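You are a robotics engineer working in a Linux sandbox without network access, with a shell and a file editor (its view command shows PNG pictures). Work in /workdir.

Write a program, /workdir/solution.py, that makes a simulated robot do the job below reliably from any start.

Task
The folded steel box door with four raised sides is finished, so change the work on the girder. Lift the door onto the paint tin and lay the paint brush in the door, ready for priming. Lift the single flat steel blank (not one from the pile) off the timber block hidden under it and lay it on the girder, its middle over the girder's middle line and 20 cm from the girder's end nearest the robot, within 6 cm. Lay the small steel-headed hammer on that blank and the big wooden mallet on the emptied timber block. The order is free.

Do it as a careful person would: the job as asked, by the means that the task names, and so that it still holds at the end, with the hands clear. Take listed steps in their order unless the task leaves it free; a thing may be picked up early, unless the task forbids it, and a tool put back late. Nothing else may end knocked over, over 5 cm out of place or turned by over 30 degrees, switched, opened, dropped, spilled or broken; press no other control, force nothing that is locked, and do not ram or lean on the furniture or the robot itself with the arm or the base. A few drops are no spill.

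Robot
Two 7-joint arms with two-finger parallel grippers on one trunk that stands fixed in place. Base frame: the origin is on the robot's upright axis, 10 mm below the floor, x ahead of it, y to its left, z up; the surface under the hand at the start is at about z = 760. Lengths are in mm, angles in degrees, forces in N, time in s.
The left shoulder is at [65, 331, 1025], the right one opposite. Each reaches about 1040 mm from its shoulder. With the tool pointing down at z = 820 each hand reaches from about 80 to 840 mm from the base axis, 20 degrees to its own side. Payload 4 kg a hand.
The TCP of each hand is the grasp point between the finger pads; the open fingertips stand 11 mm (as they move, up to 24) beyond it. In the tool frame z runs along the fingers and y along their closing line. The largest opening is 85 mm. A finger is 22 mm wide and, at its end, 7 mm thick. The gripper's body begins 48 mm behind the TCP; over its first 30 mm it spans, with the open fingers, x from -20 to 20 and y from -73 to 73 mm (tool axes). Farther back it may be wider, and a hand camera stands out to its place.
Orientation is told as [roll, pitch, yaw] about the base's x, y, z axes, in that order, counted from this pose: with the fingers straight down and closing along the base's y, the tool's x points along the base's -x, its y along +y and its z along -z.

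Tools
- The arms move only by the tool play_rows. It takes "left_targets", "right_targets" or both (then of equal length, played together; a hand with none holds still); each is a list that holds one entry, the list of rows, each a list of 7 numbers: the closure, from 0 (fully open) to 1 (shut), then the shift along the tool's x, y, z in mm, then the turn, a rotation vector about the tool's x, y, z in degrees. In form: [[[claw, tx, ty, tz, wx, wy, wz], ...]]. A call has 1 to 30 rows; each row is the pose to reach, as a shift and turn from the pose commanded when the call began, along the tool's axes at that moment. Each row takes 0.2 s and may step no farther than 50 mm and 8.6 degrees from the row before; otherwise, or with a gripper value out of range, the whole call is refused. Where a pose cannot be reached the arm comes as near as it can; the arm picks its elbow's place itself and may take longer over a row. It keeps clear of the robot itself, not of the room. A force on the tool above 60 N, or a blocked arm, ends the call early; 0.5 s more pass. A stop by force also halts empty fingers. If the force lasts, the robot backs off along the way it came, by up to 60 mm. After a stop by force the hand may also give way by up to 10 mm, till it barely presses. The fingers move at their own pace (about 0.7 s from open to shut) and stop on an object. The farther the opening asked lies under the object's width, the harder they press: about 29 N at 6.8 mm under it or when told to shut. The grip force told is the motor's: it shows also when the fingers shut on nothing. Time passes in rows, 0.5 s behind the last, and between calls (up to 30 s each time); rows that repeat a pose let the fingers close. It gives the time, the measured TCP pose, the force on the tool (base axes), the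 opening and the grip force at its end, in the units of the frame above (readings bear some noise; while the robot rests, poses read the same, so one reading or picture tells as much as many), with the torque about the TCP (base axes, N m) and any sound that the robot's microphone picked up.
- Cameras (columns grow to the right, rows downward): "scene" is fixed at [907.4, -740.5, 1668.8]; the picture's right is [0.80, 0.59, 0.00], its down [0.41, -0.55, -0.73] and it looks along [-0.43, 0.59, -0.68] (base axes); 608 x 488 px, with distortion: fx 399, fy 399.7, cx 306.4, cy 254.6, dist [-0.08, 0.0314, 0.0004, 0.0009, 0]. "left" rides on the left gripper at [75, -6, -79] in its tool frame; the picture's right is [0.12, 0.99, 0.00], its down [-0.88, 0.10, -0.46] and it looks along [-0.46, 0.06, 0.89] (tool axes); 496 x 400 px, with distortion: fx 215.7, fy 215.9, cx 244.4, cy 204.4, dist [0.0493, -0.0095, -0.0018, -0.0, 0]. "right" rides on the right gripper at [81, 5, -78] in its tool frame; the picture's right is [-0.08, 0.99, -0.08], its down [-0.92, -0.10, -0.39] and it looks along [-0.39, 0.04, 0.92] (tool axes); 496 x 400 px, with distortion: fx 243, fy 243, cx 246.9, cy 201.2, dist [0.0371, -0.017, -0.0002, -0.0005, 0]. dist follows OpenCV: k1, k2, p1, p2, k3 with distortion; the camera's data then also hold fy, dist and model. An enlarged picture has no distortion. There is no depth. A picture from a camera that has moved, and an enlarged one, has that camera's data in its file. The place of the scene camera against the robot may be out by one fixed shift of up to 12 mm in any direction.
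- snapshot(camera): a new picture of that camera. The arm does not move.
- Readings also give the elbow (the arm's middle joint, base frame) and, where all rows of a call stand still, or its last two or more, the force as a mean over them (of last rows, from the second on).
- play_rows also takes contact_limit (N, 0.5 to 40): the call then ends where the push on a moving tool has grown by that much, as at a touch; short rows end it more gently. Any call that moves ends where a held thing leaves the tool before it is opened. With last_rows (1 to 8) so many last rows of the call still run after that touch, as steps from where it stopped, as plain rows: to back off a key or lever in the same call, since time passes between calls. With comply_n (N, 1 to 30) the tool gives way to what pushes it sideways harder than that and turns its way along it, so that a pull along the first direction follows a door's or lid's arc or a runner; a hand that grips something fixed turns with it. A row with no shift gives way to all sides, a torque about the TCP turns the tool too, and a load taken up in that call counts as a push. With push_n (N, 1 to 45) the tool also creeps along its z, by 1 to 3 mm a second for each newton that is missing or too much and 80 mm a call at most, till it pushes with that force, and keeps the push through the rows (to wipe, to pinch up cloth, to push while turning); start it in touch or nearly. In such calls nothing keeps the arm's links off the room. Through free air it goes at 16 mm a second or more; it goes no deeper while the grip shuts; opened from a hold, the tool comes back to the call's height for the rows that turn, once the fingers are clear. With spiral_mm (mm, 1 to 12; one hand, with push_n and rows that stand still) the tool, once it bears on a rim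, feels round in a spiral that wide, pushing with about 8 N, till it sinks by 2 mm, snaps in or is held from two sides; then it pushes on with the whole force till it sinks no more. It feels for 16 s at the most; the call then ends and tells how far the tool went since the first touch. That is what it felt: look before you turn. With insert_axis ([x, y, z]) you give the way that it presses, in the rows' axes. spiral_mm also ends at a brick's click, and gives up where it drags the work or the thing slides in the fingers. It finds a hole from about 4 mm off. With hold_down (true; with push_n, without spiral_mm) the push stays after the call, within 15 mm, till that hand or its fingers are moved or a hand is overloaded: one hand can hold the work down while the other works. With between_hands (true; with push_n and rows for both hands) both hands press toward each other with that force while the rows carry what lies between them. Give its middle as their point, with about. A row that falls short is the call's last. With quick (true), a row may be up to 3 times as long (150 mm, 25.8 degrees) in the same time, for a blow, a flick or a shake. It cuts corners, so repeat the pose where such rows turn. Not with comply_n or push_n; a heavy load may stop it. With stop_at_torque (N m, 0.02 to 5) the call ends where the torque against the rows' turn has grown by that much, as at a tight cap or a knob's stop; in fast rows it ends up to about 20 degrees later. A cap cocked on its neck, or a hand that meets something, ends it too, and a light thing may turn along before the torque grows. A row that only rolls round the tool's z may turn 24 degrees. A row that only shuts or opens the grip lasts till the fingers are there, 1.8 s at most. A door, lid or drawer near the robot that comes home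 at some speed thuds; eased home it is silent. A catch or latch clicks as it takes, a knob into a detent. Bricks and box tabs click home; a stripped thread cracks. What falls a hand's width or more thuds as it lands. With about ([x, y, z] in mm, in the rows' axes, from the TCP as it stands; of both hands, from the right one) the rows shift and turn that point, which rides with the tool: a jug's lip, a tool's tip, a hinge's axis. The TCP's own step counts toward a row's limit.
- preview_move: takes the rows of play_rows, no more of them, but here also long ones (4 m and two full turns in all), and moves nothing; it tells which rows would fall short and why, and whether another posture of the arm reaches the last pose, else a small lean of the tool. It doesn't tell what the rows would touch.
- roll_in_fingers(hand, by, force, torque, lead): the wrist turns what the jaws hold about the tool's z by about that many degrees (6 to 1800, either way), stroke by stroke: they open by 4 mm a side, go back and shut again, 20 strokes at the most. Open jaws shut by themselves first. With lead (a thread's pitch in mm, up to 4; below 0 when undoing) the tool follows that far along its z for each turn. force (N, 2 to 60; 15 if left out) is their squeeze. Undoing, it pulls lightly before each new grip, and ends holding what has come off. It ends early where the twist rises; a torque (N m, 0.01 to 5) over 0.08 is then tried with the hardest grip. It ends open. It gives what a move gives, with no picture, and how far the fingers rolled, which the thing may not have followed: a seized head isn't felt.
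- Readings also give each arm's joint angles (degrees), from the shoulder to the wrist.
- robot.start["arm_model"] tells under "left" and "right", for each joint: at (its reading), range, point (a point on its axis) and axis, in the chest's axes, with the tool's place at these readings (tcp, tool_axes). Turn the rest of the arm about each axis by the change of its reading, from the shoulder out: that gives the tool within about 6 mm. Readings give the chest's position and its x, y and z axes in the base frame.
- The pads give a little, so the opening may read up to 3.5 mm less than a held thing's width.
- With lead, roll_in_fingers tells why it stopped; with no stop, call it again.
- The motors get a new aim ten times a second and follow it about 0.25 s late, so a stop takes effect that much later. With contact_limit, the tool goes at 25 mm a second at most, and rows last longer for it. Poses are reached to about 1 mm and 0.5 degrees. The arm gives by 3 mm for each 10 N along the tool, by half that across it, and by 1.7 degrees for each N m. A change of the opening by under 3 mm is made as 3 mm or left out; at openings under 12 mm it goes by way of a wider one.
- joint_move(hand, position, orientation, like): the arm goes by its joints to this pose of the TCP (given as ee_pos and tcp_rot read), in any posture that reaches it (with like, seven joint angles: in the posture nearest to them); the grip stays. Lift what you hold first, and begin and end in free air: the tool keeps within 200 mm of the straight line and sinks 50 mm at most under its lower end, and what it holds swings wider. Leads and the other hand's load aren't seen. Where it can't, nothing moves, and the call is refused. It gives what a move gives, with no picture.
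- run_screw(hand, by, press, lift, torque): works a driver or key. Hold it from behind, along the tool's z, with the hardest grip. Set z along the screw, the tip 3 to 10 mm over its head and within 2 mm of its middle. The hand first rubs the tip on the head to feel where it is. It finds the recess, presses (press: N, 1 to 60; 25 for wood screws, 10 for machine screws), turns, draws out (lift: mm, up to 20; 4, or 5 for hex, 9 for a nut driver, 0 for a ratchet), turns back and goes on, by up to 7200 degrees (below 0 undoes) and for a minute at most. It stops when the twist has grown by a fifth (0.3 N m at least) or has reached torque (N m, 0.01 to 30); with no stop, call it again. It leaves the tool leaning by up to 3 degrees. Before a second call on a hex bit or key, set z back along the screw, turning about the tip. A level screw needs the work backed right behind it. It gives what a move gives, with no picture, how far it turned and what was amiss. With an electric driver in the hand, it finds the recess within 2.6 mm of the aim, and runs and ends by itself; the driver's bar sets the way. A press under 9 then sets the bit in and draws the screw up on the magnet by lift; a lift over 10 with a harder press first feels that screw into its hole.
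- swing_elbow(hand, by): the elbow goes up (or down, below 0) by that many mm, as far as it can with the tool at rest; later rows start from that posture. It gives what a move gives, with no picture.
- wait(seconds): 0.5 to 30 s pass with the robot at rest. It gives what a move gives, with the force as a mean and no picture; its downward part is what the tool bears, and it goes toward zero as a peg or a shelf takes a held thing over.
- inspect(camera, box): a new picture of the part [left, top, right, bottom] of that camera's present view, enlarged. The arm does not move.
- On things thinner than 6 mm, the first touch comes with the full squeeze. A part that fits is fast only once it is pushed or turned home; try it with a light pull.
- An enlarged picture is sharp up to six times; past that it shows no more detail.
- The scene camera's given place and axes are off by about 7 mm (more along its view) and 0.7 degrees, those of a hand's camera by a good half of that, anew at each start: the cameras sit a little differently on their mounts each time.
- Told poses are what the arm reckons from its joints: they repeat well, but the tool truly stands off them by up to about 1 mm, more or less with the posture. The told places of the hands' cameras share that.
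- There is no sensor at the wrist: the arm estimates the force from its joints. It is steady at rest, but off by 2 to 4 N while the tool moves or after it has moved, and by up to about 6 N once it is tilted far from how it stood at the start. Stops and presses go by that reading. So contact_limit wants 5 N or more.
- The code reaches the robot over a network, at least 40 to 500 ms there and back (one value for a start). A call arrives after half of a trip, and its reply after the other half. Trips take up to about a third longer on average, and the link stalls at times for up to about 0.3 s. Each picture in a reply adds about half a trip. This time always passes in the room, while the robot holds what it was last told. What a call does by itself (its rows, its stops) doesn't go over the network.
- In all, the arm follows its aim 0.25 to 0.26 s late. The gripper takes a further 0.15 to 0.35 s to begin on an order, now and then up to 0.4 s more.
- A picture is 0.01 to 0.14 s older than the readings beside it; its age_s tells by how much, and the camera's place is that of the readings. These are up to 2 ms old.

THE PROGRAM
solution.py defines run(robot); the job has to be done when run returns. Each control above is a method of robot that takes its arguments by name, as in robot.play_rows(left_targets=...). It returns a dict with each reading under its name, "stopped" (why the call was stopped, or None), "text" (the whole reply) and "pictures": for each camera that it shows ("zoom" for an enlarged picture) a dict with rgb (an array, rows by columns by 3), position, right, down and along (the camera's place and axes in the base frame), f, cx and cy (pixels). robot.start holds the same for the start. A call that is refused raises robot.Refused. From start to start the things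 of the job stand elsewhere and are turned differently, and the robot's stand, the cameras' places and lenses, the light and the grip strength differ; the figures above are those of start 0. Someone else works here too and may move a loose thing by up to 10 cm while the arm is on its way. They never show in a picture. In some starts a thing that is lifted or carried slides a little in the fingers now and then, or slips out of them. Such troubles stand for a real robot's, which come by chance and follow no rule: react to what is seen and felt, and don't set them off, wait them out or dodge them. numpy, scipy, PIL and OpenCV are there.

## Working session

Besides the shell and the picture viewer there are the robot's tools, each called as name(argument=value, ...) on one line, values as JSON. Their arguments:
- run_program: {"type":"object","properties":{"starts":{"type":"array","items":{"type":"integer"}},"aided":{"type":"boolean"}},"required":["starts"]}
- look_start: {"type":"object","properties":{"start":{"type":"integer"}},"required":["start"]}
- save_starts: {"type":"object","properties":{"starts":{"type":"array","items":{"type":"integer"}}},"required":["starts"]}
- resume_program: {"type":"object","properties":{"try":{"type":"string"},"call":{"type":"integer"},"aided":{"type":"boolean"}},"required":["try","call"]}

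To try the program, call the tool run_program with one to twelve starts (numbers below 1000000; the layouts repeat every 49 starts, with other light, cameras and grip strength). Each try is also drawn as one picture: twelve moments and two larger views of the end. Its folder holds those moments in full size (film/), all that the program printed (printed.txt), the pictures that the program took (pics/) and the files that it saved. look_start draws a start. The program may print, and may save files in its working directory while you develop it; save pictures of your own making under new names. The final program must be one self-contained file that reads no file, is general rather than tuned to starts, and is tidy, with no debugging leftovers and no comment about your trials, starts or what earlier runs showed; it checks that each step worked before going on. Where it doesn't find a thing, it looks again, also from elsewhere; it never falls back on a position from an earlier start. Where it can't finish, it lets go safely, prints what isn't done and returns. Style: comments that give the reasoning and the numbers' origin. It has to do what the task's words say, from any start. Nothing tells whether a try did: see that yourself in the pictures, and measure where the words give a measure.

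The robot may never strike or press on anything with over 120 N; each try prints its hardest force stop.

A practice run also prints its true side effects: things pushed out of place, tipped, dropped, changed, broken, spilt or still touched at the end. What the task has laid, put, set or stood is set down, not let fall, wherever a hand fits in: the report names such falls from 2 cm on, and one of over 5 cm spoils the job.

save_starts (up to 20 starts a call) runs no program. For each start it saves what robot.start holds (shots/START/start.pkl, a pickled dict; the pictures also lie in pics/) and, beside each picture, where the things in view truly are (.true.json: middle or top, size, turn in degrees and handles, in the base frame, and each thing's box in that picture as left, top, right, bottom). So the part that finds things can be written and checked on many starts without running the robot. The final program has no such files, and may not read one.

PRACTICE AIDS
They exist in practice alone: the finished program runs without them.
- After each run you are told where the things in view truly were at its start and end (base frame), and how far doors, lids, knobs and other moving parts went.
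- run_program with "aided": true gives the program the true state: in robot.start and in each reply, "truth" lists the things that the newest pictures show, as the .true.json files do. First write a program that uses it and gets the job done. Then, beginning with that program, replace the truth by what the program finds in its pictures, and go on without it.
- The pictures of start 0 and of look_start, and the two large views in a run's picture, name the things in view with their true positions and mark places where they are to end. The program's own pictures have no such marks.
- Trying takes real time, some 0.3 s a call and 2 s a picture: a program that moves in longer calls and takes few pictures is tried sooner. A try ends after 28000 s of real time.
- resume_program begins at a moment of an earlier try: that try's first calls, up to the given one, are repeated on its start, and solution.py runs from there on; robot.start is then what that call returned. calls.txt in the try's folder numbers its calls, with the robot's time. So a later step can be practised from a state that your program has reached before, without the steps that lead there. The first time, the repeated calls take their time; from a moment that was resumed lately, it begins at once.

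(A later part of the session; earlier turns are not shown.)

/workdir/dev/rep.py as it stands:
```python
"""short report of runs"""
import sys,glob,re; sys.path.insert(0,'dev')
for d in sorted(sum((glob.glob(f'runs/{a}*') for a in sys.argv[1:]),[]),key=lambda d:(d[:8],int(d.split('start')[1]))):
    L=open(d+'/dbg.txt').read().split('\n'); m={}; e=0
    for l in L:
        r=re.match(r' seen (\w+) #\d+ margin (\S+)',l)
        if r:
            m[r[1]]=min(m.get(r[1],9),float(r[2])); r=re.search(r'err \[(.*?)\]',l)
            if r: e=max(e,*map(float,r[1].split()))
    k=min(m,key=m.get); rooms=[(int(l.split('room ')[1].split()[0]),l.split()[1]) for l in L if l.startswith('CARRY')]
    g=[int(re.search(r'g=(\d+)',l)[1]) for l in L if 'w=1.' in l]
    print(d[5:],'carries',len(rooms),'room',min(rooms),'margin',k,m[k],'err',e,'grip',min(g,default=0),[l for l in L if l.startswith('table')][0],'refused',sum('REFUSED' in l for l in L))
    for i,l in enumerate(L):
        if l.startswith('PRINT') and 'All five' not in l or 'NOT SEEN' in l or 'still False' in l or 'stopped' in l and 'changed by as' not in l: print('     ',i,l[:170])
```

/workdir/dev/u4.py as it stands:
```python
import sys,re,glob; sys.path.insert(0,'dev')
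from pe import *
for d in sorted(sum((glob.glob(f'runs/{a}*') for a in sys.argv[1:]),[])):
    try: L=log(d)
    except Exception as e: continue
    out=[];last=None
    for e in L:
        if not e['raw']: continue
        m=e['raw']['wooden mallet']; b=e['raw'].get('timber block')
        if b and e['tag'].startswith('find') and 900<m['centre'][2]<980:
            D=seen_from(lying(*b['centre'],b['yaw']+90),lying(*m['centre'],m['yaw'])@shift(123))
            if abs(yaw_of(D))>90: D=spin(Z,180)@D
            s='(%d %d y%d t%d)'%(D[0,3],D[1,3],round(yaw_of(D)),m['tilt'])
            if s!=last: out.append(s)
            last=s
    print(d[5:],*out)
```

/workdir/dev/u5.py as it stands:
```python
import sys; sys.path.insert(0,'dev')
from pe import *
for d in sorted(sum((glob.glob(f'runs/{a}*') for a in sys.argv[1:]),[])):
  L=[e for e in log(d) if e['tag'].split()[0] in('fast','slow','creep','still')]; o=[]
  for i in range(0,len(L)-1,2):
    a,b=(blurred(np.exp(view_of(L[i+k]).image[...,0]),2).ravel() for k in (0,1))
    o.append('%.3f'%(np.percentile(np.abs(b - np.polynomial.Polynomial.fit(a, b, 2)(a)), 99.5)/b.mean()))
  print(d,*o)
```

run_program(starts=[125,126,128,129,130,131,132,133,134,136], aided=true)

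```text
start 125: the program ran to its end; ended at 582 s after 220 calls; force stops 0; side effects: none; picture: runs/026_start125/film.png
truly, at the start (base frame, mm): folded box door middle [717.0, 171.0, 934.0], turned -86.0 degrees; paint tin middle [651.0, -421.0, 836.0], turned -72.0 degrees; paint brush middle [508.0, -183.0, 765.0], turned 76.0 degrees; sheet metal blank middle [592.0, 544.0, 934.0], turned -86.0 degrees; steel girder middle [1350.0, 218.0, 845.0], turned -86.0 degrees; ball-pein hammer middle [376.0, -272.0, 768.0], turned -87.0 degrees; wooden mallet middle [441.0, 326.0, 788.0], turned -154.0 degrees; timber block middle [592.0, 544.0, 845.0], turned -86.0 degrees; lock end hem of the folded box door middle [549.0, 160.0, 974.0], turned to 172.0 degrees (shut 0.0, open 90.0); lock end flange of the folded box door middle [549.0, 160.0, 957.0], turned to 90.0 degrees (shut 0.0, open 90.0); right side hem of the folded box door middle [726.0, 34.0, 974.0], turned to 172.0 degrees (shut 0.0, open 90.0); lock end hem of the seventh blank middle [371.0, 529.0, 934.0], turned to 0.0 degrees (shut 0.0, open 90.0); right side flange of the folded box door middle [727.0, 33.0, 957.0], turned to 90.0 degrees (shut 0.0, open 90.0); right side hem of the seventh blank middle [605.0, 354.0, 934.0], turned to 0.0 degrees (shut 0.0, open 90.0); lock end flange of the seventh blank middle [400.0, 531.0, 934.0], turned to 0.0 degrees (shut 0.0, open 90.0); right side flange of the seventh blank middle [603.0, 383.0, 934.0], turned to 0.0 degrees (shut 0.0, open 90.0)
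truly, at the end (base frame, mm): folded box door middle [653.0, -421.0, 915.0], turned -94.0 degrees; paint brush middle [653.0, -420.0, 924.0], turned 116.0 degrees; sheet metal blank middle [751.0, 173.0, 934.0], turned -84.0 degrees; steel girder middle [1350.0, 218.0, 845.0], turned -86.0 degrees; ball-pein hammer middle [733.0, 191.0, 946.0], turned -43.0 degrees; wooden mallet middle [510.0, 555.0, 955.0], turned -4.0 degrees; timber block middle [592.0, 544.0, 845.0], turned -86.0 degrees; lock end hem of the folded box door middle [486.0, -409.0, 955.0], turned to 172.0 degrees (shut 0.0, open 90.0); lock end flange of the folded box door middle [485.0, -408.0, 938.0], turned to 90.0 degrees (shut 0.0, open 90.0); right side hem of the folded box door middle [643.0, -558.0, 955.0], turned to 172.0 degrees (shut 0.0, open 90.0); right side flange of the folded box door middle [643.0, -559.0, 938.0], turned to 90.0 degrees (shut 0.0, open 90.0)
truly, parts that move: lock end hem of the folded box door turns from 0 (shut) to 90 (open) degrees: 172 at the start, 172 to 172 on the way, 172 at the end; lock end flange of the folded box door turns from 0 (shut) to 90 (open) degrees: 90 at the start, 90 to 90 on the way, 90 at the end; right side hem of the folded box door turns from 0 (shut) to 90 (open) degrees: 172 at the start, 172 to 172 on the way, 172 at the end; lock end hem of the seventh blank turns from 0 (shut) to 90 (open) degrees: 0 at the start, 0 to 0 on the way, -0 at the end; right side flange of the folded box door turns from 0 (shut) to 90 (open) degrees: 90 at the start, 90 to 90 on the way, 90 at the end; right side hem of the seventh blank turns from 0 (shut) to 90 (open) degrees: 0 at the start, 0 to 0 on the way, -0 at the end; lock end flange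 of the seventh blank turns from 0 (shut) to 90 (open) degrees: 0 at the start, 0 to 0 on the way, -0 at the end; right side flange of the seventh blank turns from 0 (shut) to 90 (open) degrees: 0 at the start, 0 to 0 on the way, 0 at the end
All five things are seen in their places.

start 126: the program ran to its end; ended at 676 s after 239 calls; force stops 0; side effects: none; picture: runs/026_start126/film.png
truly, at the start (base frame, mm): folded box door middle [715.0, -48.0, 924.0], turned -94.0 degrees; paint tin middle [713.0, -649.0, 826.0], turned 34.0 degrees; paint brush middle [373.0, -207.0, 755.0], turned -79.0 degrees; sheet metal blank middle [643.0, 338.0, 924.0], turned -94.0 degrees; steel girder middle [1348.0, -92.0, 835.0], turned -94.0 degrees; ball-pein hammer middle [398.0, -418.0, 758.0], turned 22.0 degrees; wooden mallet middle [401.0, 287.0, 779.0], turned -91.0 degrees; timber block middle [643.0, 338.0, 835.0], turned -94.0 degrees; lock end hem of the folded box door middle [547.0, -35.0, 965.0], turned to 172.0 degrees (shut 0.0, open 90.0); lock end flange of the folded box door middle [546.0, -35.0, 947.0], turned to 90.0 degrees (shut 0.0, open 90.0); right side hem of the folded box door middle [704.0, -185.0, 965.0], turned to 172.0 degrees (shut 0.0, open 90.0); lock end hem of the seventh blank middle [423.0, 355.0, 924.0], turned to 0.0 degrees (shut 0.0, open 90.0); right side flange of the folded box door middle [704.0, -186.0, 947.0], turned to 90.0 degrees (shut 0.0, open 90.0); lock end flange of the seventh blank middle [452.0, 353.0, 924.0], turned to 0.0 degrees (shut 0.0, open 90.0); right side hem of the seventh blank middle [629.0, 148.0, 924.0], turned to 0.0 degrees (shut 0.0, open 90.0); right side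 flange of the seventh blank middle [631.0, 177.0, 924.0], turned to 0.0 degrees (shut 0.0, open 90.0)
truly, at the end (base frame, mm): folded box door middle [709.0, -649.0, 905.0], turned -126.0 degrees; paint brush middle [708.0, -648.0, 914.0], turned -155.0 degrees; sheet metal blank middle [749.0, -47.0, 924.0], turned -79.0 degrees; steel girder middle [1348.0, -92.0, 835.0], turned -94.0 degrees; ball-pein hammer middle [713.0, -44.0, 937.0], turned 176.0 degrees; wooden mallet middle [555.0, 344.0, 944.0], turned -4.0 degrees; timber block middle [643.0, 338.0, 835.0], turned -94.0 degrees; lock end hem of the folded box door middle [573.0, -551.0, 946.0], turned to 172.0 degrees (shut 0.0, open 90.0); lock end flange of the folded box door middle [572.0, -550.0, 928.0], turned to 90.0 degrees (shut 0.0, open 90.0); right side hem of the folded box door middle [629.0, -761.0, 946.0], turned to 172.1 degrees (shut 0.0, open 90.0); right side flange of the folded box door middle [628.0, -761.0, 928.0], turned to 89.9 degrees (shut 0.0, open 90.0)
truly, parts that move: lock end hem of the folded box door turns from 0 (shut) to 90 (open) degrees: 172 at the start, 172 to 172 on the way, 172 at the end; lock end flange of the folded box door turns from 0 (shut) to 90 (open) degrees: 90 at the start, 90 to 90 on the way, 90 at the end; right side hem of the folded box door turns from 0 (shut) to 90 (open) degrees: 172 at the start, 172 to 172.1 on the way, 172.1 at the end; lock end hem of the seventh blank turns from 0 (shut) to 90 (open) degrees: 0 at the start, 0 to 0 on the way, -0 at the end; right side flange of the folded box door turns from 0 (shut) to 90 (open) degrees: 90 at the start, 89.9 to 90 on the way, 89.9 at the end; lock end flange of the seventh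 blank turns from 0 (shut) to 90 (open) degrees: 0 at the start, 0 to 0 on the way, -0 at the end; right side hem of the seventh blank turns from 0 (shut) to 90 (open) degrees: 0 at the start, 0 to 0 on the way, -0 at the end; right side flange of the seventh blank turns from 0 (shut) to 90 (open) degrees: 0 at the start, 0 to 0 on the way, 0 at the end
While moving the brush: the brush is no longer where it was seen.
All five things are seen in their places.

start 128: the program ran to its end; ended at 642 s after 241 calls; force stops 0; side effects: none; picture: runs/026_start128/film.png
truly, at the start (base frame, mm): folded box door middle [688.0, 160.0, 937.0], turned -96.0 degrees; paint tin middle [649.0, -211.0, 838.0], turned -116.0 degrees; paint brush middle [371.0, 78.0, 767.0], turned 78.0 degrees; sheet metal blank middle [627.0, 549.0, 937.0], turned -96.0 degrees; steel girder middle [1320.0, 100.0, 848.0], turned -96.0 degrees; ball-pein hammer middle [439.0, -259.0, 771.0], turned 85.0 degrees; wooden mallet middle [377.0, 429.0, 791.0], turned -94.0 degrees; timber block middle [627.0, 549.0, 848.0], turned -96.0 degrees; lock end hem of the folded box door middle [521.0, 177.0, 977.0], turned to 172.0 degrees (shut 0.0, open 90.0); lock end flange of the folded box door middle [520.0, 178.0, 959.0], turned to 90.0 degrees (shut 0.0, open 90.0); right side hem of the seventh blank middle [608.0, 360.0, 937.0], turned to 0.0 degrees (shut 0.0, open 90.0); right side flange of the seventh blank middle [611.0, 389.0, 937.0], turned to 0.0 degrees (shut 0.0, open 90.0); right side hem of the folded box door middle [674.0, 23.0, 977.0], turned to 172.0 degrees (shut 0.0, open 90.0); lock end hem of the seventh blank middle [407.0, 571.0, 937.0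], turned to 0.0 degrees (shut 0.0, open 90.0); lock end flange of the seventh blank middle [436.0, 569.0, 937.0], turned to 0.0 degrees (shut 0.0, open 90.0); right side flange of the folded box door middle [674.0, 23.0, 959.0], turned to 90.0 degrees (shut 0.0, open 90.0)
truly, at the end (base frame, mm): folded box door middle [649.0, -229.0, 918.0], turned -112.0 degrees; paint tin middle [649.0, -211.0, 838.0], turned -116.0 degrees; paint brush middle [648.0, -230.0, 927.0], turned 113.0 degrees; sheet metal blank middle [722.0, 157.0, 937.0], turned -103.0 degrees; steel girder middle [1320.0, 100.0, 848.0], turned -96.0 degrees; ball-pein hammer middle [710.0, 152.0, 949.0], turned 144.0 degrees; wooden mallet middle [539.0, 560.0, 956.0], turned -6.0 degrees; timber block middle [627.0, 549.0, 848.0], turned -96.0 degrees; right side hem of the folded box door middle [598.0, -357.0, 958.0], turned to 172.1 degrees (shut 0.0, open 90.0); right side flange of the folded box door middle [598.0, -358.0, 940.0], turned to 90.0 degrees (shut 0.0, open 90.0); lock end hem of the seventh blank middle [507.0, 207.0, 937.0], turned to -0.0 degrees (shut 0.0, open 90.0); lock end hem of the folded box door middle [493.0, -167.0, 958.0], turned to 172.0 degrees (shut 0.0, open 90.0); lock end flange of the seventh blank middle [536.0, 200.0, 937.0], turned to -0.0 degrees (shut 0.0, open 90.0); lock end flange of the folded box door middle [492.0, -166.0, 940.0], turned to 90.0 degrees (shut 0.0, open 90.0)
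truly, parts that move: lock end hem of the folded box door turns from 0 (shut) to 90 (open) degrees: 172 at the start, 172 to 172 on the way, 172 at the end; lock end flange of the folded box door turns from 0 (shut) to 90 (open) degrees: 90 at the start, 90 to 90 on the way, 90 at the end; right side hem of the seventh blank turns from 0 (shut) to 90 (open) degrees: 0 at the start, 0 to 0 on the way, -0 at the end; right side flange of the seventh blank turns from 0 (shut) to 90 (open) degrees: 0 at the start, 0 to 0 on the way, -0 at the end; right side hem of the folded box door turns from 0 (shut) to 90 (open) degrees: 172 at the start, 172 to 172.1 on the way, 172.1 at the end; lock end hem of the seventh blank turns from 0 (shut) to 90 (open) degrees: 0 at the start, 0 to 0 on the way, -0 at the end; lock end flange of the seventh blank turns from 0 (shut) to 90 (open) degrees: 0 at the start, 0 to 0 on the way, -0 at the end; right side flange of the folded box door turns from 0 (shut) to 90 (open) degrees: 90 at the start, 90 to 90 on the way, 90 at the end
All five things are seen in their places.

start 129: the program ran to its end; ended at 726 s after 253 calls; force stops 0; side effects: none; picture: runs/026_start129/film.png
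truly, at the start (base frame, mm): folded box door middle [738.0, 124.0, 919.0], turned -94.0 degrees; paint tin middle [619.0, -384.0, 820.0], turned -85.0 degrees; paint brush middle [393.0, 60.0, 750.0], turned 19.0 degrees; sheet metal blank middle [664.0, 510.0, 919.0], turned -94.0 degrees; steel girder middle [1372.0, 86.0, 830.0], turned -94.0 degrees; ball-pein hammer middle [384.0, -472.0, 753.0], turned 93.0 degrees; wooden mallet middle [391.0, 465.0, 773.0], turned -93.0 degrees; timber block middle [664.0, 510.0, 830.0], turned -94.0 degrees; lock end hem of the folded box door middle [571.0, 135.0, 959.0], turned to 172.0 degrees (shut 0.0, open 90.0); lock end flange of the folded box door middle [570.0, 136.0, 942.0], turned to 90.0 degrees (shut 0.0, open 90.0); right side hem of the folded box door middle [729.0, -13.0, 959.0], turned to 172.0 degrees (shut 0.0, open 90.0); right side flange of the folded box door middle [729.0, -14.0, 942.0], turned to 90.0 degrees (shut 0.0, open 90.0); lock end hem of the seventh blank middle [443.0, 524.0, 919.0], turned to 0.0 degrees (shut 0.0, open 90.0); lock end flange of the seventh blank middle [472.0, 522.0, 919.0], turned to 0.0 degrees (shut 0.0, open 90.0); right side hem of the seventh blank middle [651.0, 320.0, 919.0], turned to 0.0 degrees (shut 0.0, open 90.0); right side flange of the seventh blank middle [653.0, 349.0, 919.0], turned to 0.0 degrees (shut 0.0, open 90.0)
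truly, at the end (base frame, mm): folded box door middle [621.0, -382.0, 900.0], turned -95.0 degrees; paint brush middle [620.0, -382.0, 909.0], turned 11.0 degrees; sheet metal blank middle [779.0, 125.0, 919.0], turned -94.0 degrees; steel girder middle [1372.0, 86.0, 830.0], turned -94.0 degrees; ball-pein hammer middle [791.0, 114.0, 931.0], turned 146.0 degrees; wooden mallet middle [581.0, 516.0, 939.0], turned -4.0 degrees; timber block middle [664.0, 510.0, 830.0], turned -94.0 degrees; lock end hem of the folded box door middle [453.0, -369.0, 940.0], turned to 172.0 degrees (shut 0.0, open 90.0); lock end flange of the folded box door middle [452.0, -369.0, 923.0], turned to 90.0 degrees (shut 0.0, open 90.0); right side hem of the folded box door middle [610.0, -520.0, 940.0], turned to 172.1 degrees (shut 0.0, open 90.0); right side flange of the folded box door middle [610.0, -520.0, 923.0], turned to 90.0 degrees (shut 0.0, open 90.0)
truly, parts that move: lock end hem of the folded box door turns from 0 (shut) to 90 (open) degrees: 172 at the start, 172 to 172 on the way, 172 at the end; lock end flange of the folded box door turns from 0 (shut) to 90 (open) degrees: 90 at the start, 90 to 90 on the way, 90 at the end; right side hem of the folded box door turns from 0 (shut) to 90 (open) degrees: 172 at the start, 172 to 172.1 on the way, 172.1 at the end; right side flange of the folded box door turns from 0 (shut) to 90 (open) degrees: 90 at the start, 90 to 90 on the way, 90 at the end; lock end hem of the seventh blank turns from 0 (shut) to 90 (open) degrees: 0 at the start, 0 to 0 on the way, -0 at the end; lock end flange of the seventh blank turns from 0 (shut) to 90 (open) degrees: 0 at the start, 0 to 0 on the way, -0 at the end; right side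 hem of the seventh blank turns from 0 (shut) to 90 (open) degrees: 0 at the start, 0 to 0 on the way, -0 at the end; right side flange of the seventh blank turns from 0 (shut) to 90 (open) degrees: 0 at the start, 0 to 0 on the way, -0 at the end
All five things are seen in their places.

start 130: the program ran to its end; ended at 594 s after 222 calls; force stops 0; side effects: none; picture: runs/026_start130/film.png
truly, at the start (base frame, mm): folded box door middle [661.0, 141.0, 937.0], turned -93.0 degrees; paint tin middle [603.0, -339.0, 838.0], turned -78.0 degrees; paint brush middle [328.0, -8.0, 767.0], turned -98.0 degrees; sheet metal blank middle [578.0, 525.0, 937.0], turned -93.0 degrees; steel girder middle [1295.0, 116.0, 848.0], turned -93.0 degrees; ball-pein hammer middle [339.0, -455.0, 771.0], turned 48.0 degrees; wooden mallet middle [340.0, 360.0, 791.0], turned 87.0 degrees; timber block middle [578.0, 525.0, 848.0], turned -93.0 degrees; right side hem of the seventh blank middle [569.0, 335.0, 937.0], turned to 0.0 degrees (shut 0.0, open 90.0); right side flange of the seventh blank middle [571.0, 364.0, 937.0], turned to 0.0 degrees (shut 0.0, open 90.0); lock end flange of the seventh blank middle [386.0, 534.0, 937.0], turned to 0.0 degrees (shut 0.0, open 90.0); lock end hem of the folded box door middle [493.0, 148.0, 977.0], turned to 172.0 degrees (shut 0.0, open 90.0); lock end hem of the seventh blank middle [357.0, 535.0, 937.0], turned to 0.0 degrees (shut 0.0, open 90.0); lock end flange of the folded box door middle [492.0, 148.0, 959.0], turned to 90.0 degrees (shut 0.0, open 90.0); left side hem of the folded box door middle [667.0, 278.0, 977.0], turned to 172.0 degrees (shut 0.0, open 90.0); left side flange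 of the folded box door middle [667.0, 279.0, 959.0], turned to 90.0 degrees (shut 0.0, open 90.0)
truly, at the end (base frame, mm): folded box door middle [601.0, -340.0, 918.0], turned -142.0 degrees; paint brush middle [599.0, -341.0, 927.0], turned 158.0 degrees; sheet metal blank middle [702.0, 140.0, 937.0], turned -94.0 degrees; steel girder middle [1295.0, 116.0, 848.0], turned -93.0 degrees; ball-pein hammer middle [709.0, 131.0, 949.0], turned 27.0 degrees; wooden mallet middle [501.0, 512.0, 958.0], turned 5.0 degrees; timber block middle [578.0, 525.0, 848.0], turned -93.0 degrees; right side hem of the folded box door middle [493.0, -426.0, 958.0], turned to 172.0 degrees (shut 0.0, open 90.0); right side flange of the folded box door middle [492.0, -426.0, 940.0], turned to 90.0 degrees (shut 0.0, open 90.0); lock end hem of the folded box door middle [496.0, -209.0, 958.0], turned to 172.0 degrees (shut 0.0, open 90.0); lock end flange of the folded box door middle [496.0, -208.0, 940.0], turned to 90.0 degrees (shut 0.0, open 90.0); hinge end hem of the folded box door middle [705.0, -472.0, 958.0], turned to 172.0 degrees (shut 0.0, open 90.0); hinge end flange of the folded box door middle [706.0, -473.0, 940.0], turned to 90.0 degrees (shut 0.0, open 90.0)
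truly, parts that move: right side hem of the seventh blank turns from 0 (shut) to 90 (open) degrees: 0 at the start, 0 to 0 on the way, -0 at the end; right side flange of the seventh blank turns from 0 (shut) to 90 (open) degrees: 0 at the start, 0 to 0 on the way, -0 at the end; lock end flange of the seventh blank turns from 0 (shut) to 90 (open) degrees: 0 at the start, 0 to 0 on the way, -0 at the end; lock end hem of the folded box door turns from 0 (shut) to 90 (open) degrees: 172 at the start, 172 to 172 on the way, 172 at the end; lock end hem of the seventh blank turns from 0 (shut) to 90 (open) degrees: 0 at the start, 0 to 0 on the way, -0 at the end; lock end flange of the folded box door turns from 0 (shut) to 90 (open) degrees: 90 at the start, 90 to 90 on the way, 90 at the end; left side hem of the folded box door turns from 0 (shut) to 90 (open) degrees: 172 at the start, 172 to 172 on the way, 172 at the end; left side flange of the folded box door turns from 0 (shut) to 90 (open) degrees: 90 at the start, 89.9 to 90 on the way, 89.9 at the end
All five things are seen in their places.

start 131: the program ran to its end; ended at 676 s after 220 calls; force stops 0; side effects: none; picture: runs/026_start131/film.png
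truly, at the start (base frame, mm): folded box door middle [724.0, 5.0, 921.0], turned -96.0 degrees; paint tin middle [641.0, -608.0, 823.0], turned 119.0 degrees; paint brush middle [297.0, -245.0, 752.0], turned -97.0 degrees; sheet metal blank middle [662.0, 392.0, 921.0], turned -96.0 degrees; steel girder middle [1357.0, -54.0, 832.0], turned -96.0 degrees; ball-pein hammer middle [450.0, -291.0, 755.0], turned -98.0 degrees; wooden mallet middle [493.0, 226.0, 775.0], turned 165.0 degrees; timber block middle [662.0, 392.0, 832.0], turned -96.0 degrees; lock end hem of the folded box door middle [557.0, 22.0, 961.0], turned to 172.0 degrees (shut 0.0, open 90.0); lock end flange of the folded box door middle [556.0, 22.0, 944.0], turned to 90.0 degrees (shut 0.0, open 90.0); right side hem of the folded box door middle [711.0, -132.0, 961.0], turned to 172.0 degrees (shut 0.0, open 90.0); lock end hem of the seventh blank middle [442.0, 414.0, 921.0], turned to 0.0 degrees (shut 0.0, open 90.0); right side hem of the seventh blank middle [643.0, 203.0, 921.0], turned to 0.0 degrees (shut 0.0, open 90.0); lock end flange of the seventh blank middle [471.0, 411.0, 921.0], turned to 0.0 degrees (shut 0.0, open 90.0); right side flange of the folded box door middle [711.0, -133.0, 944.0], turned to 90.0 degrees (shut 0.0, open 90.0); right side flange of the seventh blank middle [646.0, 232.0, 921.0], turned to 0.0 degrees (shut 0.0, open 90.0)
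truly, at the end (base frame, mm): folded box door middle [641.0, -607.0, 902.0], turned -127.0 degrees; paint brush middle [639.0, -608.0, 911.0], turned -83.0 degrees; sheet metal blank middle [760.0, 3.0, 921.0], turned -84.0 degrees; steel girder middle [1357.0, -54.0, 832.0], turned -96.0 degrees; ball-pein hammer middle [745.0, 21.0, 933.0], turned -140.0 degrees; wooden mallet middle [571.0, 403.0, 940.0], turned -6.0 degrees; timber block middle [662.0, 392.0, 832.0], turned -96.0 degrees; lock end hem of the folded box door middle [507.0, -505.0, 942.0], turned to 172.0 degrees (shut 0.0, open 90.0); lock end flange of the folded box door middle [506.0, -504.0, 925.0], turned to 90.0 degrees (shut 0.0, open 90.0); right side hem of the folded box door middle [557.0, -716.0, 942.0], turned to 172.1 degrees (shut 0.0, open 90.0); right side flange of the folded box door middle [557.0, -717.0, 925.0], turned to 89.9 degrees (shut 0.0, open 90.0); left side hem of the folded box door middle [724.0, -497.0, 942.0], turned to 172.1 degrees (shut 0.0, open 90.0)
truly, parts that move: lock end hem of the folded box door turns from 0 (shut) to 90 (open) degrees: 172 at the start, 172 to 172 on the way, 172 at the end; lock end flange of the folded box door turns from 0 (shut) to 90 (open) degrees: 90 at the start, 90 to 90 on the way, 90 at the end; right side hem of the folded box door turns from 0 (shut) to 90 (open) degrees: 172 at the start, 172 to 172.1 on the way, 172.1 at the end; lock end hem of the seventh blank turns from 0 (shut) to 90 (open) degrees: 0 at the start, 0 to 0 on the way, -0 at the end; right side hem of the seventh blank turns from 0 (shut) to 90 (open) degrees: 0 at the start, 0 to 0 on the way, -0 at the end; lock end flange of the seventh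 blank turns from 0 (shut) to 90 (open) degrees: 0 at the start, 0 to 0 on the way, -0 at the end; right side flange of the folded box door turns from 0 (shut) to 90 (open) degrees: 90 at the start, 89.9 to 90 on the way, 89.9 at the end; right side flange of the seventh blank turns from 0 (shut) to 90 (open) degrees: 0 at the start, 0 to 0 on the way, 0 at the end
All five things are seen in their places.

start 132: the program ran to its end; ended at 763 s after 273 calls; force stops 0; side effects: none; picture: runs/026_start132/film.png
truly, at the start (base frame, mm): folded box door middle [650.0, 72.0, 928.0], turned -85.0 degrees; paint tin middle [777.0, -510.0, 829.0], turned -177.0 degrees; paint brush middle [348.0, -23.0, 759.0], turned 9.0 degrees; sheet metal blank middle [517.0, 442.0, 928.0], turned -85.0 degrees; steel girder middle [1282.0, 132.0, 839.0], turned -85.0 degrees; ball-pein hammer middle [495.0, -330.0, 762.0], turned -69.0 degrees; wooden mallet middle [383.0, 261.0, 782.0], turned -171.0 degrees; timber block middle [517.0, 442.0, 839.0], turned -85.0 degrees; lock end hem of the folded box door middle [483.0, 58.0, 968.0], turned to 172.0 degrees (shut 0.0, open 90.0); lock end flange of the folded box door middle [482.0, 57.0, 951.0], turned to 90.0 degrees (shut 0.0, open 90.0); right side hem of the seventh blank middle [534.0, 252.0, 928.0], turned to 0.0 degrees (shut 0.0, open 90.0); right side flange of the seventh blank middle [531.0, 281.0, 928.0], turned to 0.0 degrees (shut 0.0, open 90.0); right side hem of the folded box door middle [662.0, -65.0, 968.0], turned to 172.0 degrees (shut 0.0, open 90.0); lock end hem of the seventh blank middle [297.0, 422.0, 928.0], turned to 0.0 degrees (shut 0.0, open 90.0); lock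 end flange of the seventh blank middle [326.0, 425.0, 928.0], turned to 0.0 degrees (shut 0.0, open 90.0); right side flange of the folded box door middle [662.0, -65.0, 951.0], turned to 90.0 degrees (shut 0.0, open 90.0)
truly, at the end (base frame, mm): folded box door middle [773.0, -509.0, 909.0], turned -117.0 degrees; paint brush middle [772.0, -509.0, 918.0], turned -26.0 degrees; sheet metal blank middle [690.0, 78.0, 928.0], turned -103.0 degrees; steel girder middle [1282.0, 132.0, 839.0], turned -85.0 degrees; ball-pein hammer middle [675.0, 95.0, 940.0], turned -71.0 degrees; wooden mallet middle [435.0, 451.0, 948.0], turned -3.0 degrees; timber block middle [517.0, 442.0, 839.0], turned -85.0 degrees; lock end hem of the folded box door middle [622.0, -434.0, 949.0], turned to 172.0 degrees (shut 0.0, open 90.0); lock end flange of the folded box door middle [622.0, -433.0, 932.0], turned to 90.0 degrees (shut 0.0, open 90.0); right side hem of the folded box door middle [711.0, -632.0, 949.0], turned to 172.1 degrees (shut 0.0, open 90.0)
truly, parts that move: lock end hem of the folded box door turns from 0 (shut) to 90 (open) degrees: 172 at the start, 172 to 172 on the way, 172 at the end; lock end flange of the folded box door turns from 0 (shut) to 90 (open) degrees: 90 at the start, 90 to 90 on the way, 90 at the end; right side hem of the seventh blank turns from 0 (shut) to 90 (open) degrees: 0 at the start, 0 to 0 on the way, -0 at the end; right side flange of the seventh blank turns from 0 (shut) to 90 (open) degrees: 0 at the start, 0 to 0 on the way, -0 at the end; right side hem of the folded box door turns from 0 (shut) to 90 (open) degrees: 172 at the start, 172 to 172.1 on the way, 172.1 at the end; lock end hem of the seventh blank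 turns from 0 (shut) to 90 (open) degrees: 0 at the start, 0 to 0 on the way, -0 at the end; lock end flange of the seventh blank turns from 0 (shut) to 90 (open) degrees: 0 at the start, 0 to 0 on the way, -0 at the end; right side flange of the folded box door turns from 0 (shut) to 90 (open) degrees: 90 at the start, 89.9 to 90 on the way, 89.9 at the end
While moving the door: the left hand fell short by 12 mm and 1 degrees.
All five things are seen in their places.

start 133: the program ran to its end; ended at 650 s after 247 calls; force stops 0; side effects: none; picture: runs/026_start133/film.png
truly, at the start (base frame, mm): folded box door middle [651.0, 72.0, 923.0], turned -92.0 degrees; paint tin middle [643.0, -402.0, 825.0], turned -115.0 degrees; paint brush middle [321.0, -106.0, 754.0], turned 169.0 degrees; sheet metal blank middle [562.0, 455.0, 923.0], turned -92.0 degrees; steel girder middle [1286.0, 57.0, 834.0], turned -92.0 degrees; ball-pein hammer middle [361.0, -348.0, 757.0], turned -10.0 degrees; wooden mallet middle [336.0, 367.0, 777.0], turned -95.0 degrees; timber block middle [562.0, 455.0, 834.0], turned -92.0 degrees; right side hem of the folded box door middle [647.0, -66.0, 963.0], turned to 172.0 degrees (shut 0.0, open 90.0); right side flange of the folded box door middle [647.0, -66.0, 946.0], turned to 90.0 degrees (shut 0.0, open 90.0); lock end hem of the folded box door middle [483.0, 77.0, 963.0], turned to 172.0 degrees (shut 0.0, open 90.0); lock end flange of the folded box door middle [482.0, 77.0, 946.0], turned to 90.0 degrees (shut 0.0, open 90.0); right side hem of the seventh blank middle [556.0, 265.0, 923.0], turned to 0.0 degrees (shut 0.0, open 90.0); right side flange of the seventh blank middle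 [557.0, 294.0, 923.0], turned to 0.0 degrees (shut 0.0, open 90.0); lock end flange of the seventh blank middle [370.0, 461.0, 923.0], turned to 0.0 degrees (shut 0.0, open 90.0); lock end hem of the seventh blank middle [341.0, 462.0, 923.0], turned to 0.0 degrees (shut 0.0, open 90.0)
truly, at the end (base frame, mm): folded box door middle [641.0, -420.0, 904.0], turned -140.0 degrees; paint brush middle [641.0, -418.0, 913.0], turned 115.0 degrees; sheet metal blank middle [686.0, 74.0, 923.0], turned -84.0 degrees; steel girder middle [1286.0, 57.0, 834.0], turned -92.0 degrees; ball-pein hammer middle [670.0, 92.0, 935.0], turned -47.0 degrees; wooden mallet middle [480.0, 458.0, 944.0], turned -2.0 degrees; timber block middle [562.0, 455.0, 834.0], turned -92.0 degrees; right side hem of the folded box door middle [536.0, -509.0, 944.0], turned to 172.1 degrees (shut 0.0, open 90.0); right side flange of the folded box door middle [535.0, -509.0, 927.0], turned to 90.0 degrees (shut 0.0, open 90.0); lock end hem of the folded box door middle [533.0, -291.0, 944.0], turned to 172.0 degrees (shut 0.0, open 90.0); lock end flange of the folded box door middle [533.0, -291.0, 927.0], turned to 90.0 degrees (shut 0.0, open 90.0)
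truly, parts that move: right side hem of the folded box door turns from 0 (shut) to 90 (open) degrees: 172 at the start, 172 to 172.1 on the way, 172.1 at the end; right side flange of the folded box door turns from 0 (shut) to 90 (open) degrees: 90 at the start, 90 to 90 on the way, 90 at the end; lock end hem of the folded box door turns from 0 (shut) to 90 (open) degrees: 172 at the start, 172 to 172 on the way, 172 at the end; lock end flange of the folded box door turns from 0 (shut) to 90 (open) degrees: 90 at the start, 90 to 90 on the way, 90 at the end; right side hem of the seventh blank turns from 0 (shut) to 90 (open) degrees: 0 at the start, 0 to 0 on the way, -0 at the end; right side flange of the seventh blank turns from 0 (shut) to 90 (open) degrees: 0 at the start, 0 to 0 on the way, -0 at the end; lock end flange of the seventh blank turns from 0 (shut) to 90 (open) degrees: 0 at the start, 0 to 0 on the way, -0 at the end; lock end hem of the seventh blank turns from 0 (shut) to 90 (open) degrees: 0 at the start, 0 to 0 on the way, -0 at the end
All five things are seen in their places.

start 134: the program ran to its end; ended at 601 s after 216 calls; force stops 0; side effects: none; picture: runs/026_start134/film.png
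truly, at the start (base frame, mm): folded box door middle [764.0, 53.0, 927.0], turned -93.0 degrees; paint tin middle [687.0, -455.0, 829.0], turned -146.0 degrees; paint brush middle [455.0, 4.0, 758.0], turned -122.0 degrees; sheet metal blank middle [687.0, 438.0, 927.0], turned -93.0 degrees; steel girder middle [1398.0, 19.0, 838.0], turned -93.0 degrees; ball-pein hammer middle [394.0, -286.0, 761.0], turned -11.0 degrees; wooden mallet middle [463.0, 357.0, 782.0], turned -101.0 degrees; timber block middle [687.0, 438.0, 838.0], turned -93.0 degrees; lock end hem of the folded box door middle [596.0, 63.0, 968.0], turned to 172.0 degrees (shut 0.0, open 90.0); lock end flange of the folded box door middle [595.0, 63.0, 950.0], turned to 90.0 degrees (shut 0.0, open 90.0); lock end hem of the seventh blank middle [466.0, 451.0, 927.0], turned to 0.0 degrees (shut 0.0, open 90.0); lock end flange of the seventh blank middle [495.0, 450.0, 927.0], turned to 0.0 degrees (shut 0.0, open 90.0); right side hem of the folded box door middle [755.0, -84.0, 968.0], turned to 172.0 degrees (shut 0.0, open 90.0)
truly, at the end (base frame, mm): folded box door middle [688.0, -456.0, 908.0], turned -134.0 degrees; paint brush middle [687.0, -456.0, 917.0], turned -179.0 degrees; sheet metal blank middle [804.0, 49.0, 927.0], turned -92.0 degrees; steel girder middle [1398.0, 19.0, 838.0], turned -93.0 degrees; ball-pein hammer middle [748.0, 61.0, 940.0], turned -18.0 degrees; wooden mallet middle [598.0, 444.0, 947.0], turned -3.0 degrees; timber block middle [687.0, 438.0, 838.0], turned -93.0 degrees; right side hem of the folded box door middle [593.0, -555.0, 949.0], turned to 172.1 degrees (shut 0.0, open 90.0); right side flange of the folded box door middle [592.0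, -556.0, 931.0], turned to 90.0 degrees (shut 0.0, open 90.0); lock end hem of the folded box door middle [566.0, -340.0, 949.0], turned to 172.0 degrees (shut 0.0, open 90.0); lock end flange of the folded box door middle [566.0, -339.0, 931.0], turned to 90.0 degrees (shut 0.0, open 90.0)
truly, parts that move: lock end hem of the folded box door turns from 0 (shut) to 90 (open) degrees: 172 at the start, 172 to 172 on the way, 172 at the end; lock end flange of the folded box door turns from 0 (shut) to 90 (open) degrees: 90 at the start, 90 to 90 on the way, 90 at the end; lock end hem of the seventh blank turns from 0 (shut) to 90 (open) degrees: 0 at the start, 0 to 0 on the way, -0 at the end; lock end flange of the seventh blank turns from 0 (shut) to 90 (open) degrees: 0 at the start, 0 to 0 on the way, -0 at the end; right side hem of the folded box door turns from 0 (shut) to 90 (open) degrees: 172 at the start, 172 to 172.1 on the way, 172.1 at the end; right side flange of the seventh blank turns from 0 (shut) to 90 (open) degrees: 0 at the start, 0 to 0 on the way, 0 at the end; right side hem of the seventh blank turns from 0 (shut) to 90 (open) degrees: 0 at the start, 0 to 0 on the way, -0 at the end; left side flange of the seventh blank turns from 0 (shut) to 90 (open) degrees: -0 at the start, -0 to -0 on the way, -0 at the end
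All five things are seen in their places.

start 136: the program ran to its end; ended at 598 s after 223 calls; force stops 0; side effects: none; picture: runs/026_start136/film.png
truly, at the start (base frame, mm): folded box door middle [660.0, 60.0, 929.0], turned -90.0 degrees; paint tin middle [762.0, -425.0, 831.0], turned -59.0 degrees; paint brush middle [282.0, 18.0, 760.0], turned -90.0 degrees; sheet metal blank middle [558.0, 440.0, 929.0], turned -90.0 degrees; steel girder middle [1295.0, 68.0, 840.0], turned -90.0 degrees; ball-pein hammer middle [395.0, -286.0, 763.0], turned -62.0 degrees; wooden mallet middle [331.0, 366.0, 784.0], turned -92.0 degrees; timber block middle [558.0, 440.0, 840.0], turned -90.0 degrees; lock end flange of the seventh blank middle [366.0, 439.0, 929.0], turned to 0.0 degrees (shut 0.0, open 90.0); lock end hem of the seventh blank middle [337.0, 438.0, 929.0], turned to 0.0 degrees (shut 0.0, open 90.0); right side flange of the seventh blank middle [559.0, 279.0, 929.0], turned to 0.0 degrees (shut 0.0, open 90.0); right side hem of the seventh blank middle [559.0, 249.0, 929.0], turned to 0.0 degrees (shut 0.0, open 90.0); lock end hem of the folded box door middle [492.0, 59.0, 970.0], turned to 172.0 degrees (shut 0.0, open 90.0); lock end flange of the folded box door middle [491.0, 59.0, 952.0], turned to 90.0 degrees (shut 0.0, open 90.0); left side hem of the folded box door middle [659.0, 198.0, 970.0], turned to 172.0 degrees (shut 0.0, open 90.0); left side flange of the folded box door middle [659.0, 199.0, 952.0], turned to 90.0 degrees (shut 0.0, open 90.0)
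truly, at the end (base frame, mm): folded box door middle [763.0, -426.0, 910.0], turned -114.0 degrees; paint tin middle [762.0, -425.0, 831.0], turned -59.0 degrees; paint brush middle [762.0, -423.0, 919.0], turned -84.0 degrees; sheet metal blank middle [692.0, 73.0, 929.0], turned -67.0 degrees; steel girder middle [1295.0, 68.0, 840.0], turned -90.0 degrees; ball-pein hammer middle [681.0, 81.0, 942.0], turned -59.0 degrees; wooden mallet middle [470.0, 439.0, 949.0], turned 1.0 degrees; timber block middle [558.0, 440.0, 840.0], turned -90.0 degrees; lock end hem of the folded box door middle [609.0, -357.0, 951.0], turned to 172.0 degrees (shut 0.0, open 90.0); lock end flange of the folded box door middle [608.0, -357.0, 933.0], turned to 90.0 degrees (shut 0.0, open 90.0); right side hem of the folded box door middle [706.0, -551.0, 951.0], turned to 172.0 degrees (shut 0.0, open 90.0); right side flange of the folded box door middle [706.0, -552.0, 933.0], turned to 90.0 degrees (shut 0.0, open 90.0)
truly, parts that move: lock end flange of the seventh blank turns from 0 (shut) to 90 (open) degrees: 0 at the start, 0 to 0 on the way, -0 at the end; lock end hem of the seventh blank turns from 0 (shut) to 90 (open) degrees: 0 at the start, 0 to 0 on the way, -0 at the end; right side flange of the seventh blank turns from 0 (shut) to 90 (open) degrees: 0 at the start, 0 to 0 on the way, -0 at the end; right side hem of the seventh blank turns from 0 (shut) to 90 (open) degrees: 0 at the start, 0 to 0 on the way, -0 at the end; lock end hem of the folded box door turns from 0 (shut) to 90 (open) degrees: 172 at the start, 172 to 172 on the way, 172 at the end; lock end flange of the folded box door turns from 0 (shut) to 90 (open) degrees: 90 at the start, 90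 to 90 on the way, 90 at the end; left side hem of the folded box door turns from 0 (shut) to 90 (open) degrees: 172 at the start, 172 to 172 on the way, 172 at the end; left side flange of the folded box door turns from 0 (shut) to 90 (open) degrees: 90 at the start, 90 to 90 on the way, 90 at the end
All five things are seen in their places.
```

```bash
cd /workdir && export OMP_NUM_THREADS=1; python dev/rep.py 026; python dev/u5.py 026 | cut -c15- | tr '\n' ' '; python dev/u4.py 026 | cut -c10- | tr '\n' ' '; grep -c . /tmp/t9.txt; grep -A2 -E "blank r(-[0-9]+|[0-9]|1[0-6]) " /tmp/t9.txt | cut -c1-170
```

```text
026_start125 carries 5 room (44, 'blank') margin girder 0.02 err 3.0 grip 14 table 756.1 757.0 refused 0
      78   still False
026_start126 carries 6 room (26, 'door') margin door 0.11 err 3.0 grip 34 table 746.5 747.0 refused 2
      11 PRINT While moving the brush: the brush is no longer where it was seen.
026_start128 carries 6 room (24, 'blank') margin door 0.14 err 3.0 grip 34 table 759.4 759.0 refused 0
026_start129 carries 6 room (37, 'blank') margin girder 0.0 err 3.0 grip 32 table 742.7 741.0 refused 0
      87   still False
026_start130 carries 5 room (23, 'blank') margin door 0.16 err 5.0 grip 23 table 757.8 759.0 refused 0
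      78   still False
026_start131 carries 5 room (26, 'door') margin door 0.09 err 4.0 grip 35 table 743.7 744.0 refused 0
026_start132 carries 6 room (20, 'blank') margin tin 0.1 err 2.0 grip 13 table 750.9 750.0 refused 0
      37 PRINT While moving the door: the left hand fell short by 12 mm and 1 degrees.
      106   still False
026_start133 carries 6 room (24, 'blank') margin girder 0.1 err 4.0 grip 37 table 745.5 746.0 refused 0
      87   still False
026_start134 carries 5 room (41, 'hammer') margin tin 0.14 err 4.0 grip 33 table 751.3 750.0 refused 0
026_start136 carries 5 room (35, 'blank') margin mallet 0.14 err 5.0 grip 19 table 753.9 752.0 refused 0
125 0.202 0.016 126 0.067 128 0.019 129 0.324 0.014 130 0.277 0.057 131 0.014 132 0.238 0.017 133 0.894 0.025 134 0.065 136 0.052 125 (40 0 y-8 t10) 126 (34 0 y0 t11) 128 (34 1 y0 t11) 129 (39 0 y0 t10) 130 (45 0 y8 t10) 131 (31 1 y0 t11) 132 (40 -1 y-8 t10) 133 (40 0 y0 t10) 134 (33 1 y0 t11) 136 (34 1 y1 t11) 147
2 18s door r31 yaw0 off0 blank r15 [222.  15. -12.] lift 100.0
     left [ 12. 179. -70.] 18 -30 q614@2 fore25@13 gap16@14
     right [-142. -161.   80.] 18 0 fold26@15 gap26@13
--
20 23s door r52 yaw-24 off0 blank r16 [222.  22.  -8.] lift 100.0
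     left [ 42. 175. -70.] 18 -30 str15@14 q622@3 fore16@13 gap17@14
     right [-132. -175.    3.] 18 0 
--
30 17s door r80 yaw-8 off0 blank r16 [193. -11.  -7.] lift 100.0
     left [-174.  119.  -31.] 18 -30 
     right [-160. -139.   40.] 18 0 fold14@15 q627@14 links22@2 own14@2 gap22@13
--
37 21s door r56 yaw-8 off0 blank r11 [228.  16. -23.] lift 130.0
     left [-26. 175. -60.] 18 -30 str10@14 fore12@13 gap13@14
     right [-122. -179.   20.] 18 0 fold28@15 links21@5
--
42 23s door r54 yaw-16 off18 blank r16 [178.  22. -15.] lift 130.0
     left [ 94. 179. -67.] 18 -30 
     right [-154. -159.   80.] 18 0 fold14@11 gap14@13
```

```bash
cd /workdir && ls src dev && wc -l src/*.py
```

```text
dev:
body_creep.txt
c1.py
c2.py
c3.py
c4.py
c5.py
c6.py
c7.py
cam.py
cl.py
dry.py
e1.py
e2.py
e3.py
ed.py
edge.py
hang.py
k0.py
lg.py
lib0.py
moves.py
off.py
p3_truth.py
pe.py
reach1.py
rep.py
res.py
sheet.py
show.py
spy.py
t1.py
t2.py
t3.py
t4.py
t5.py
t6.py
t7.py
t8.py
t9.py
tab.py
u1.py
u2.py
u3.py
u4.py
u5.py

src:
p1_base.py
p2_plan.py
p2b_tools.py
p3a_views.py
p3b_pictures.py
p3c_match.py
p3d_eyes.py
p4_arms.py
p5_job.py
  293 src/p1_base.py
  259 src/p2_plan.py
  185 src/p2b_tools.py
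   44 src/p3a_views.py
  163 src/p3b_pictures.py
  187 src/p3c_match.py
  161 src/p3d_eyes.py
  204 src/p4_arms.py
  241 src/p5_job.py
 1737 total
```

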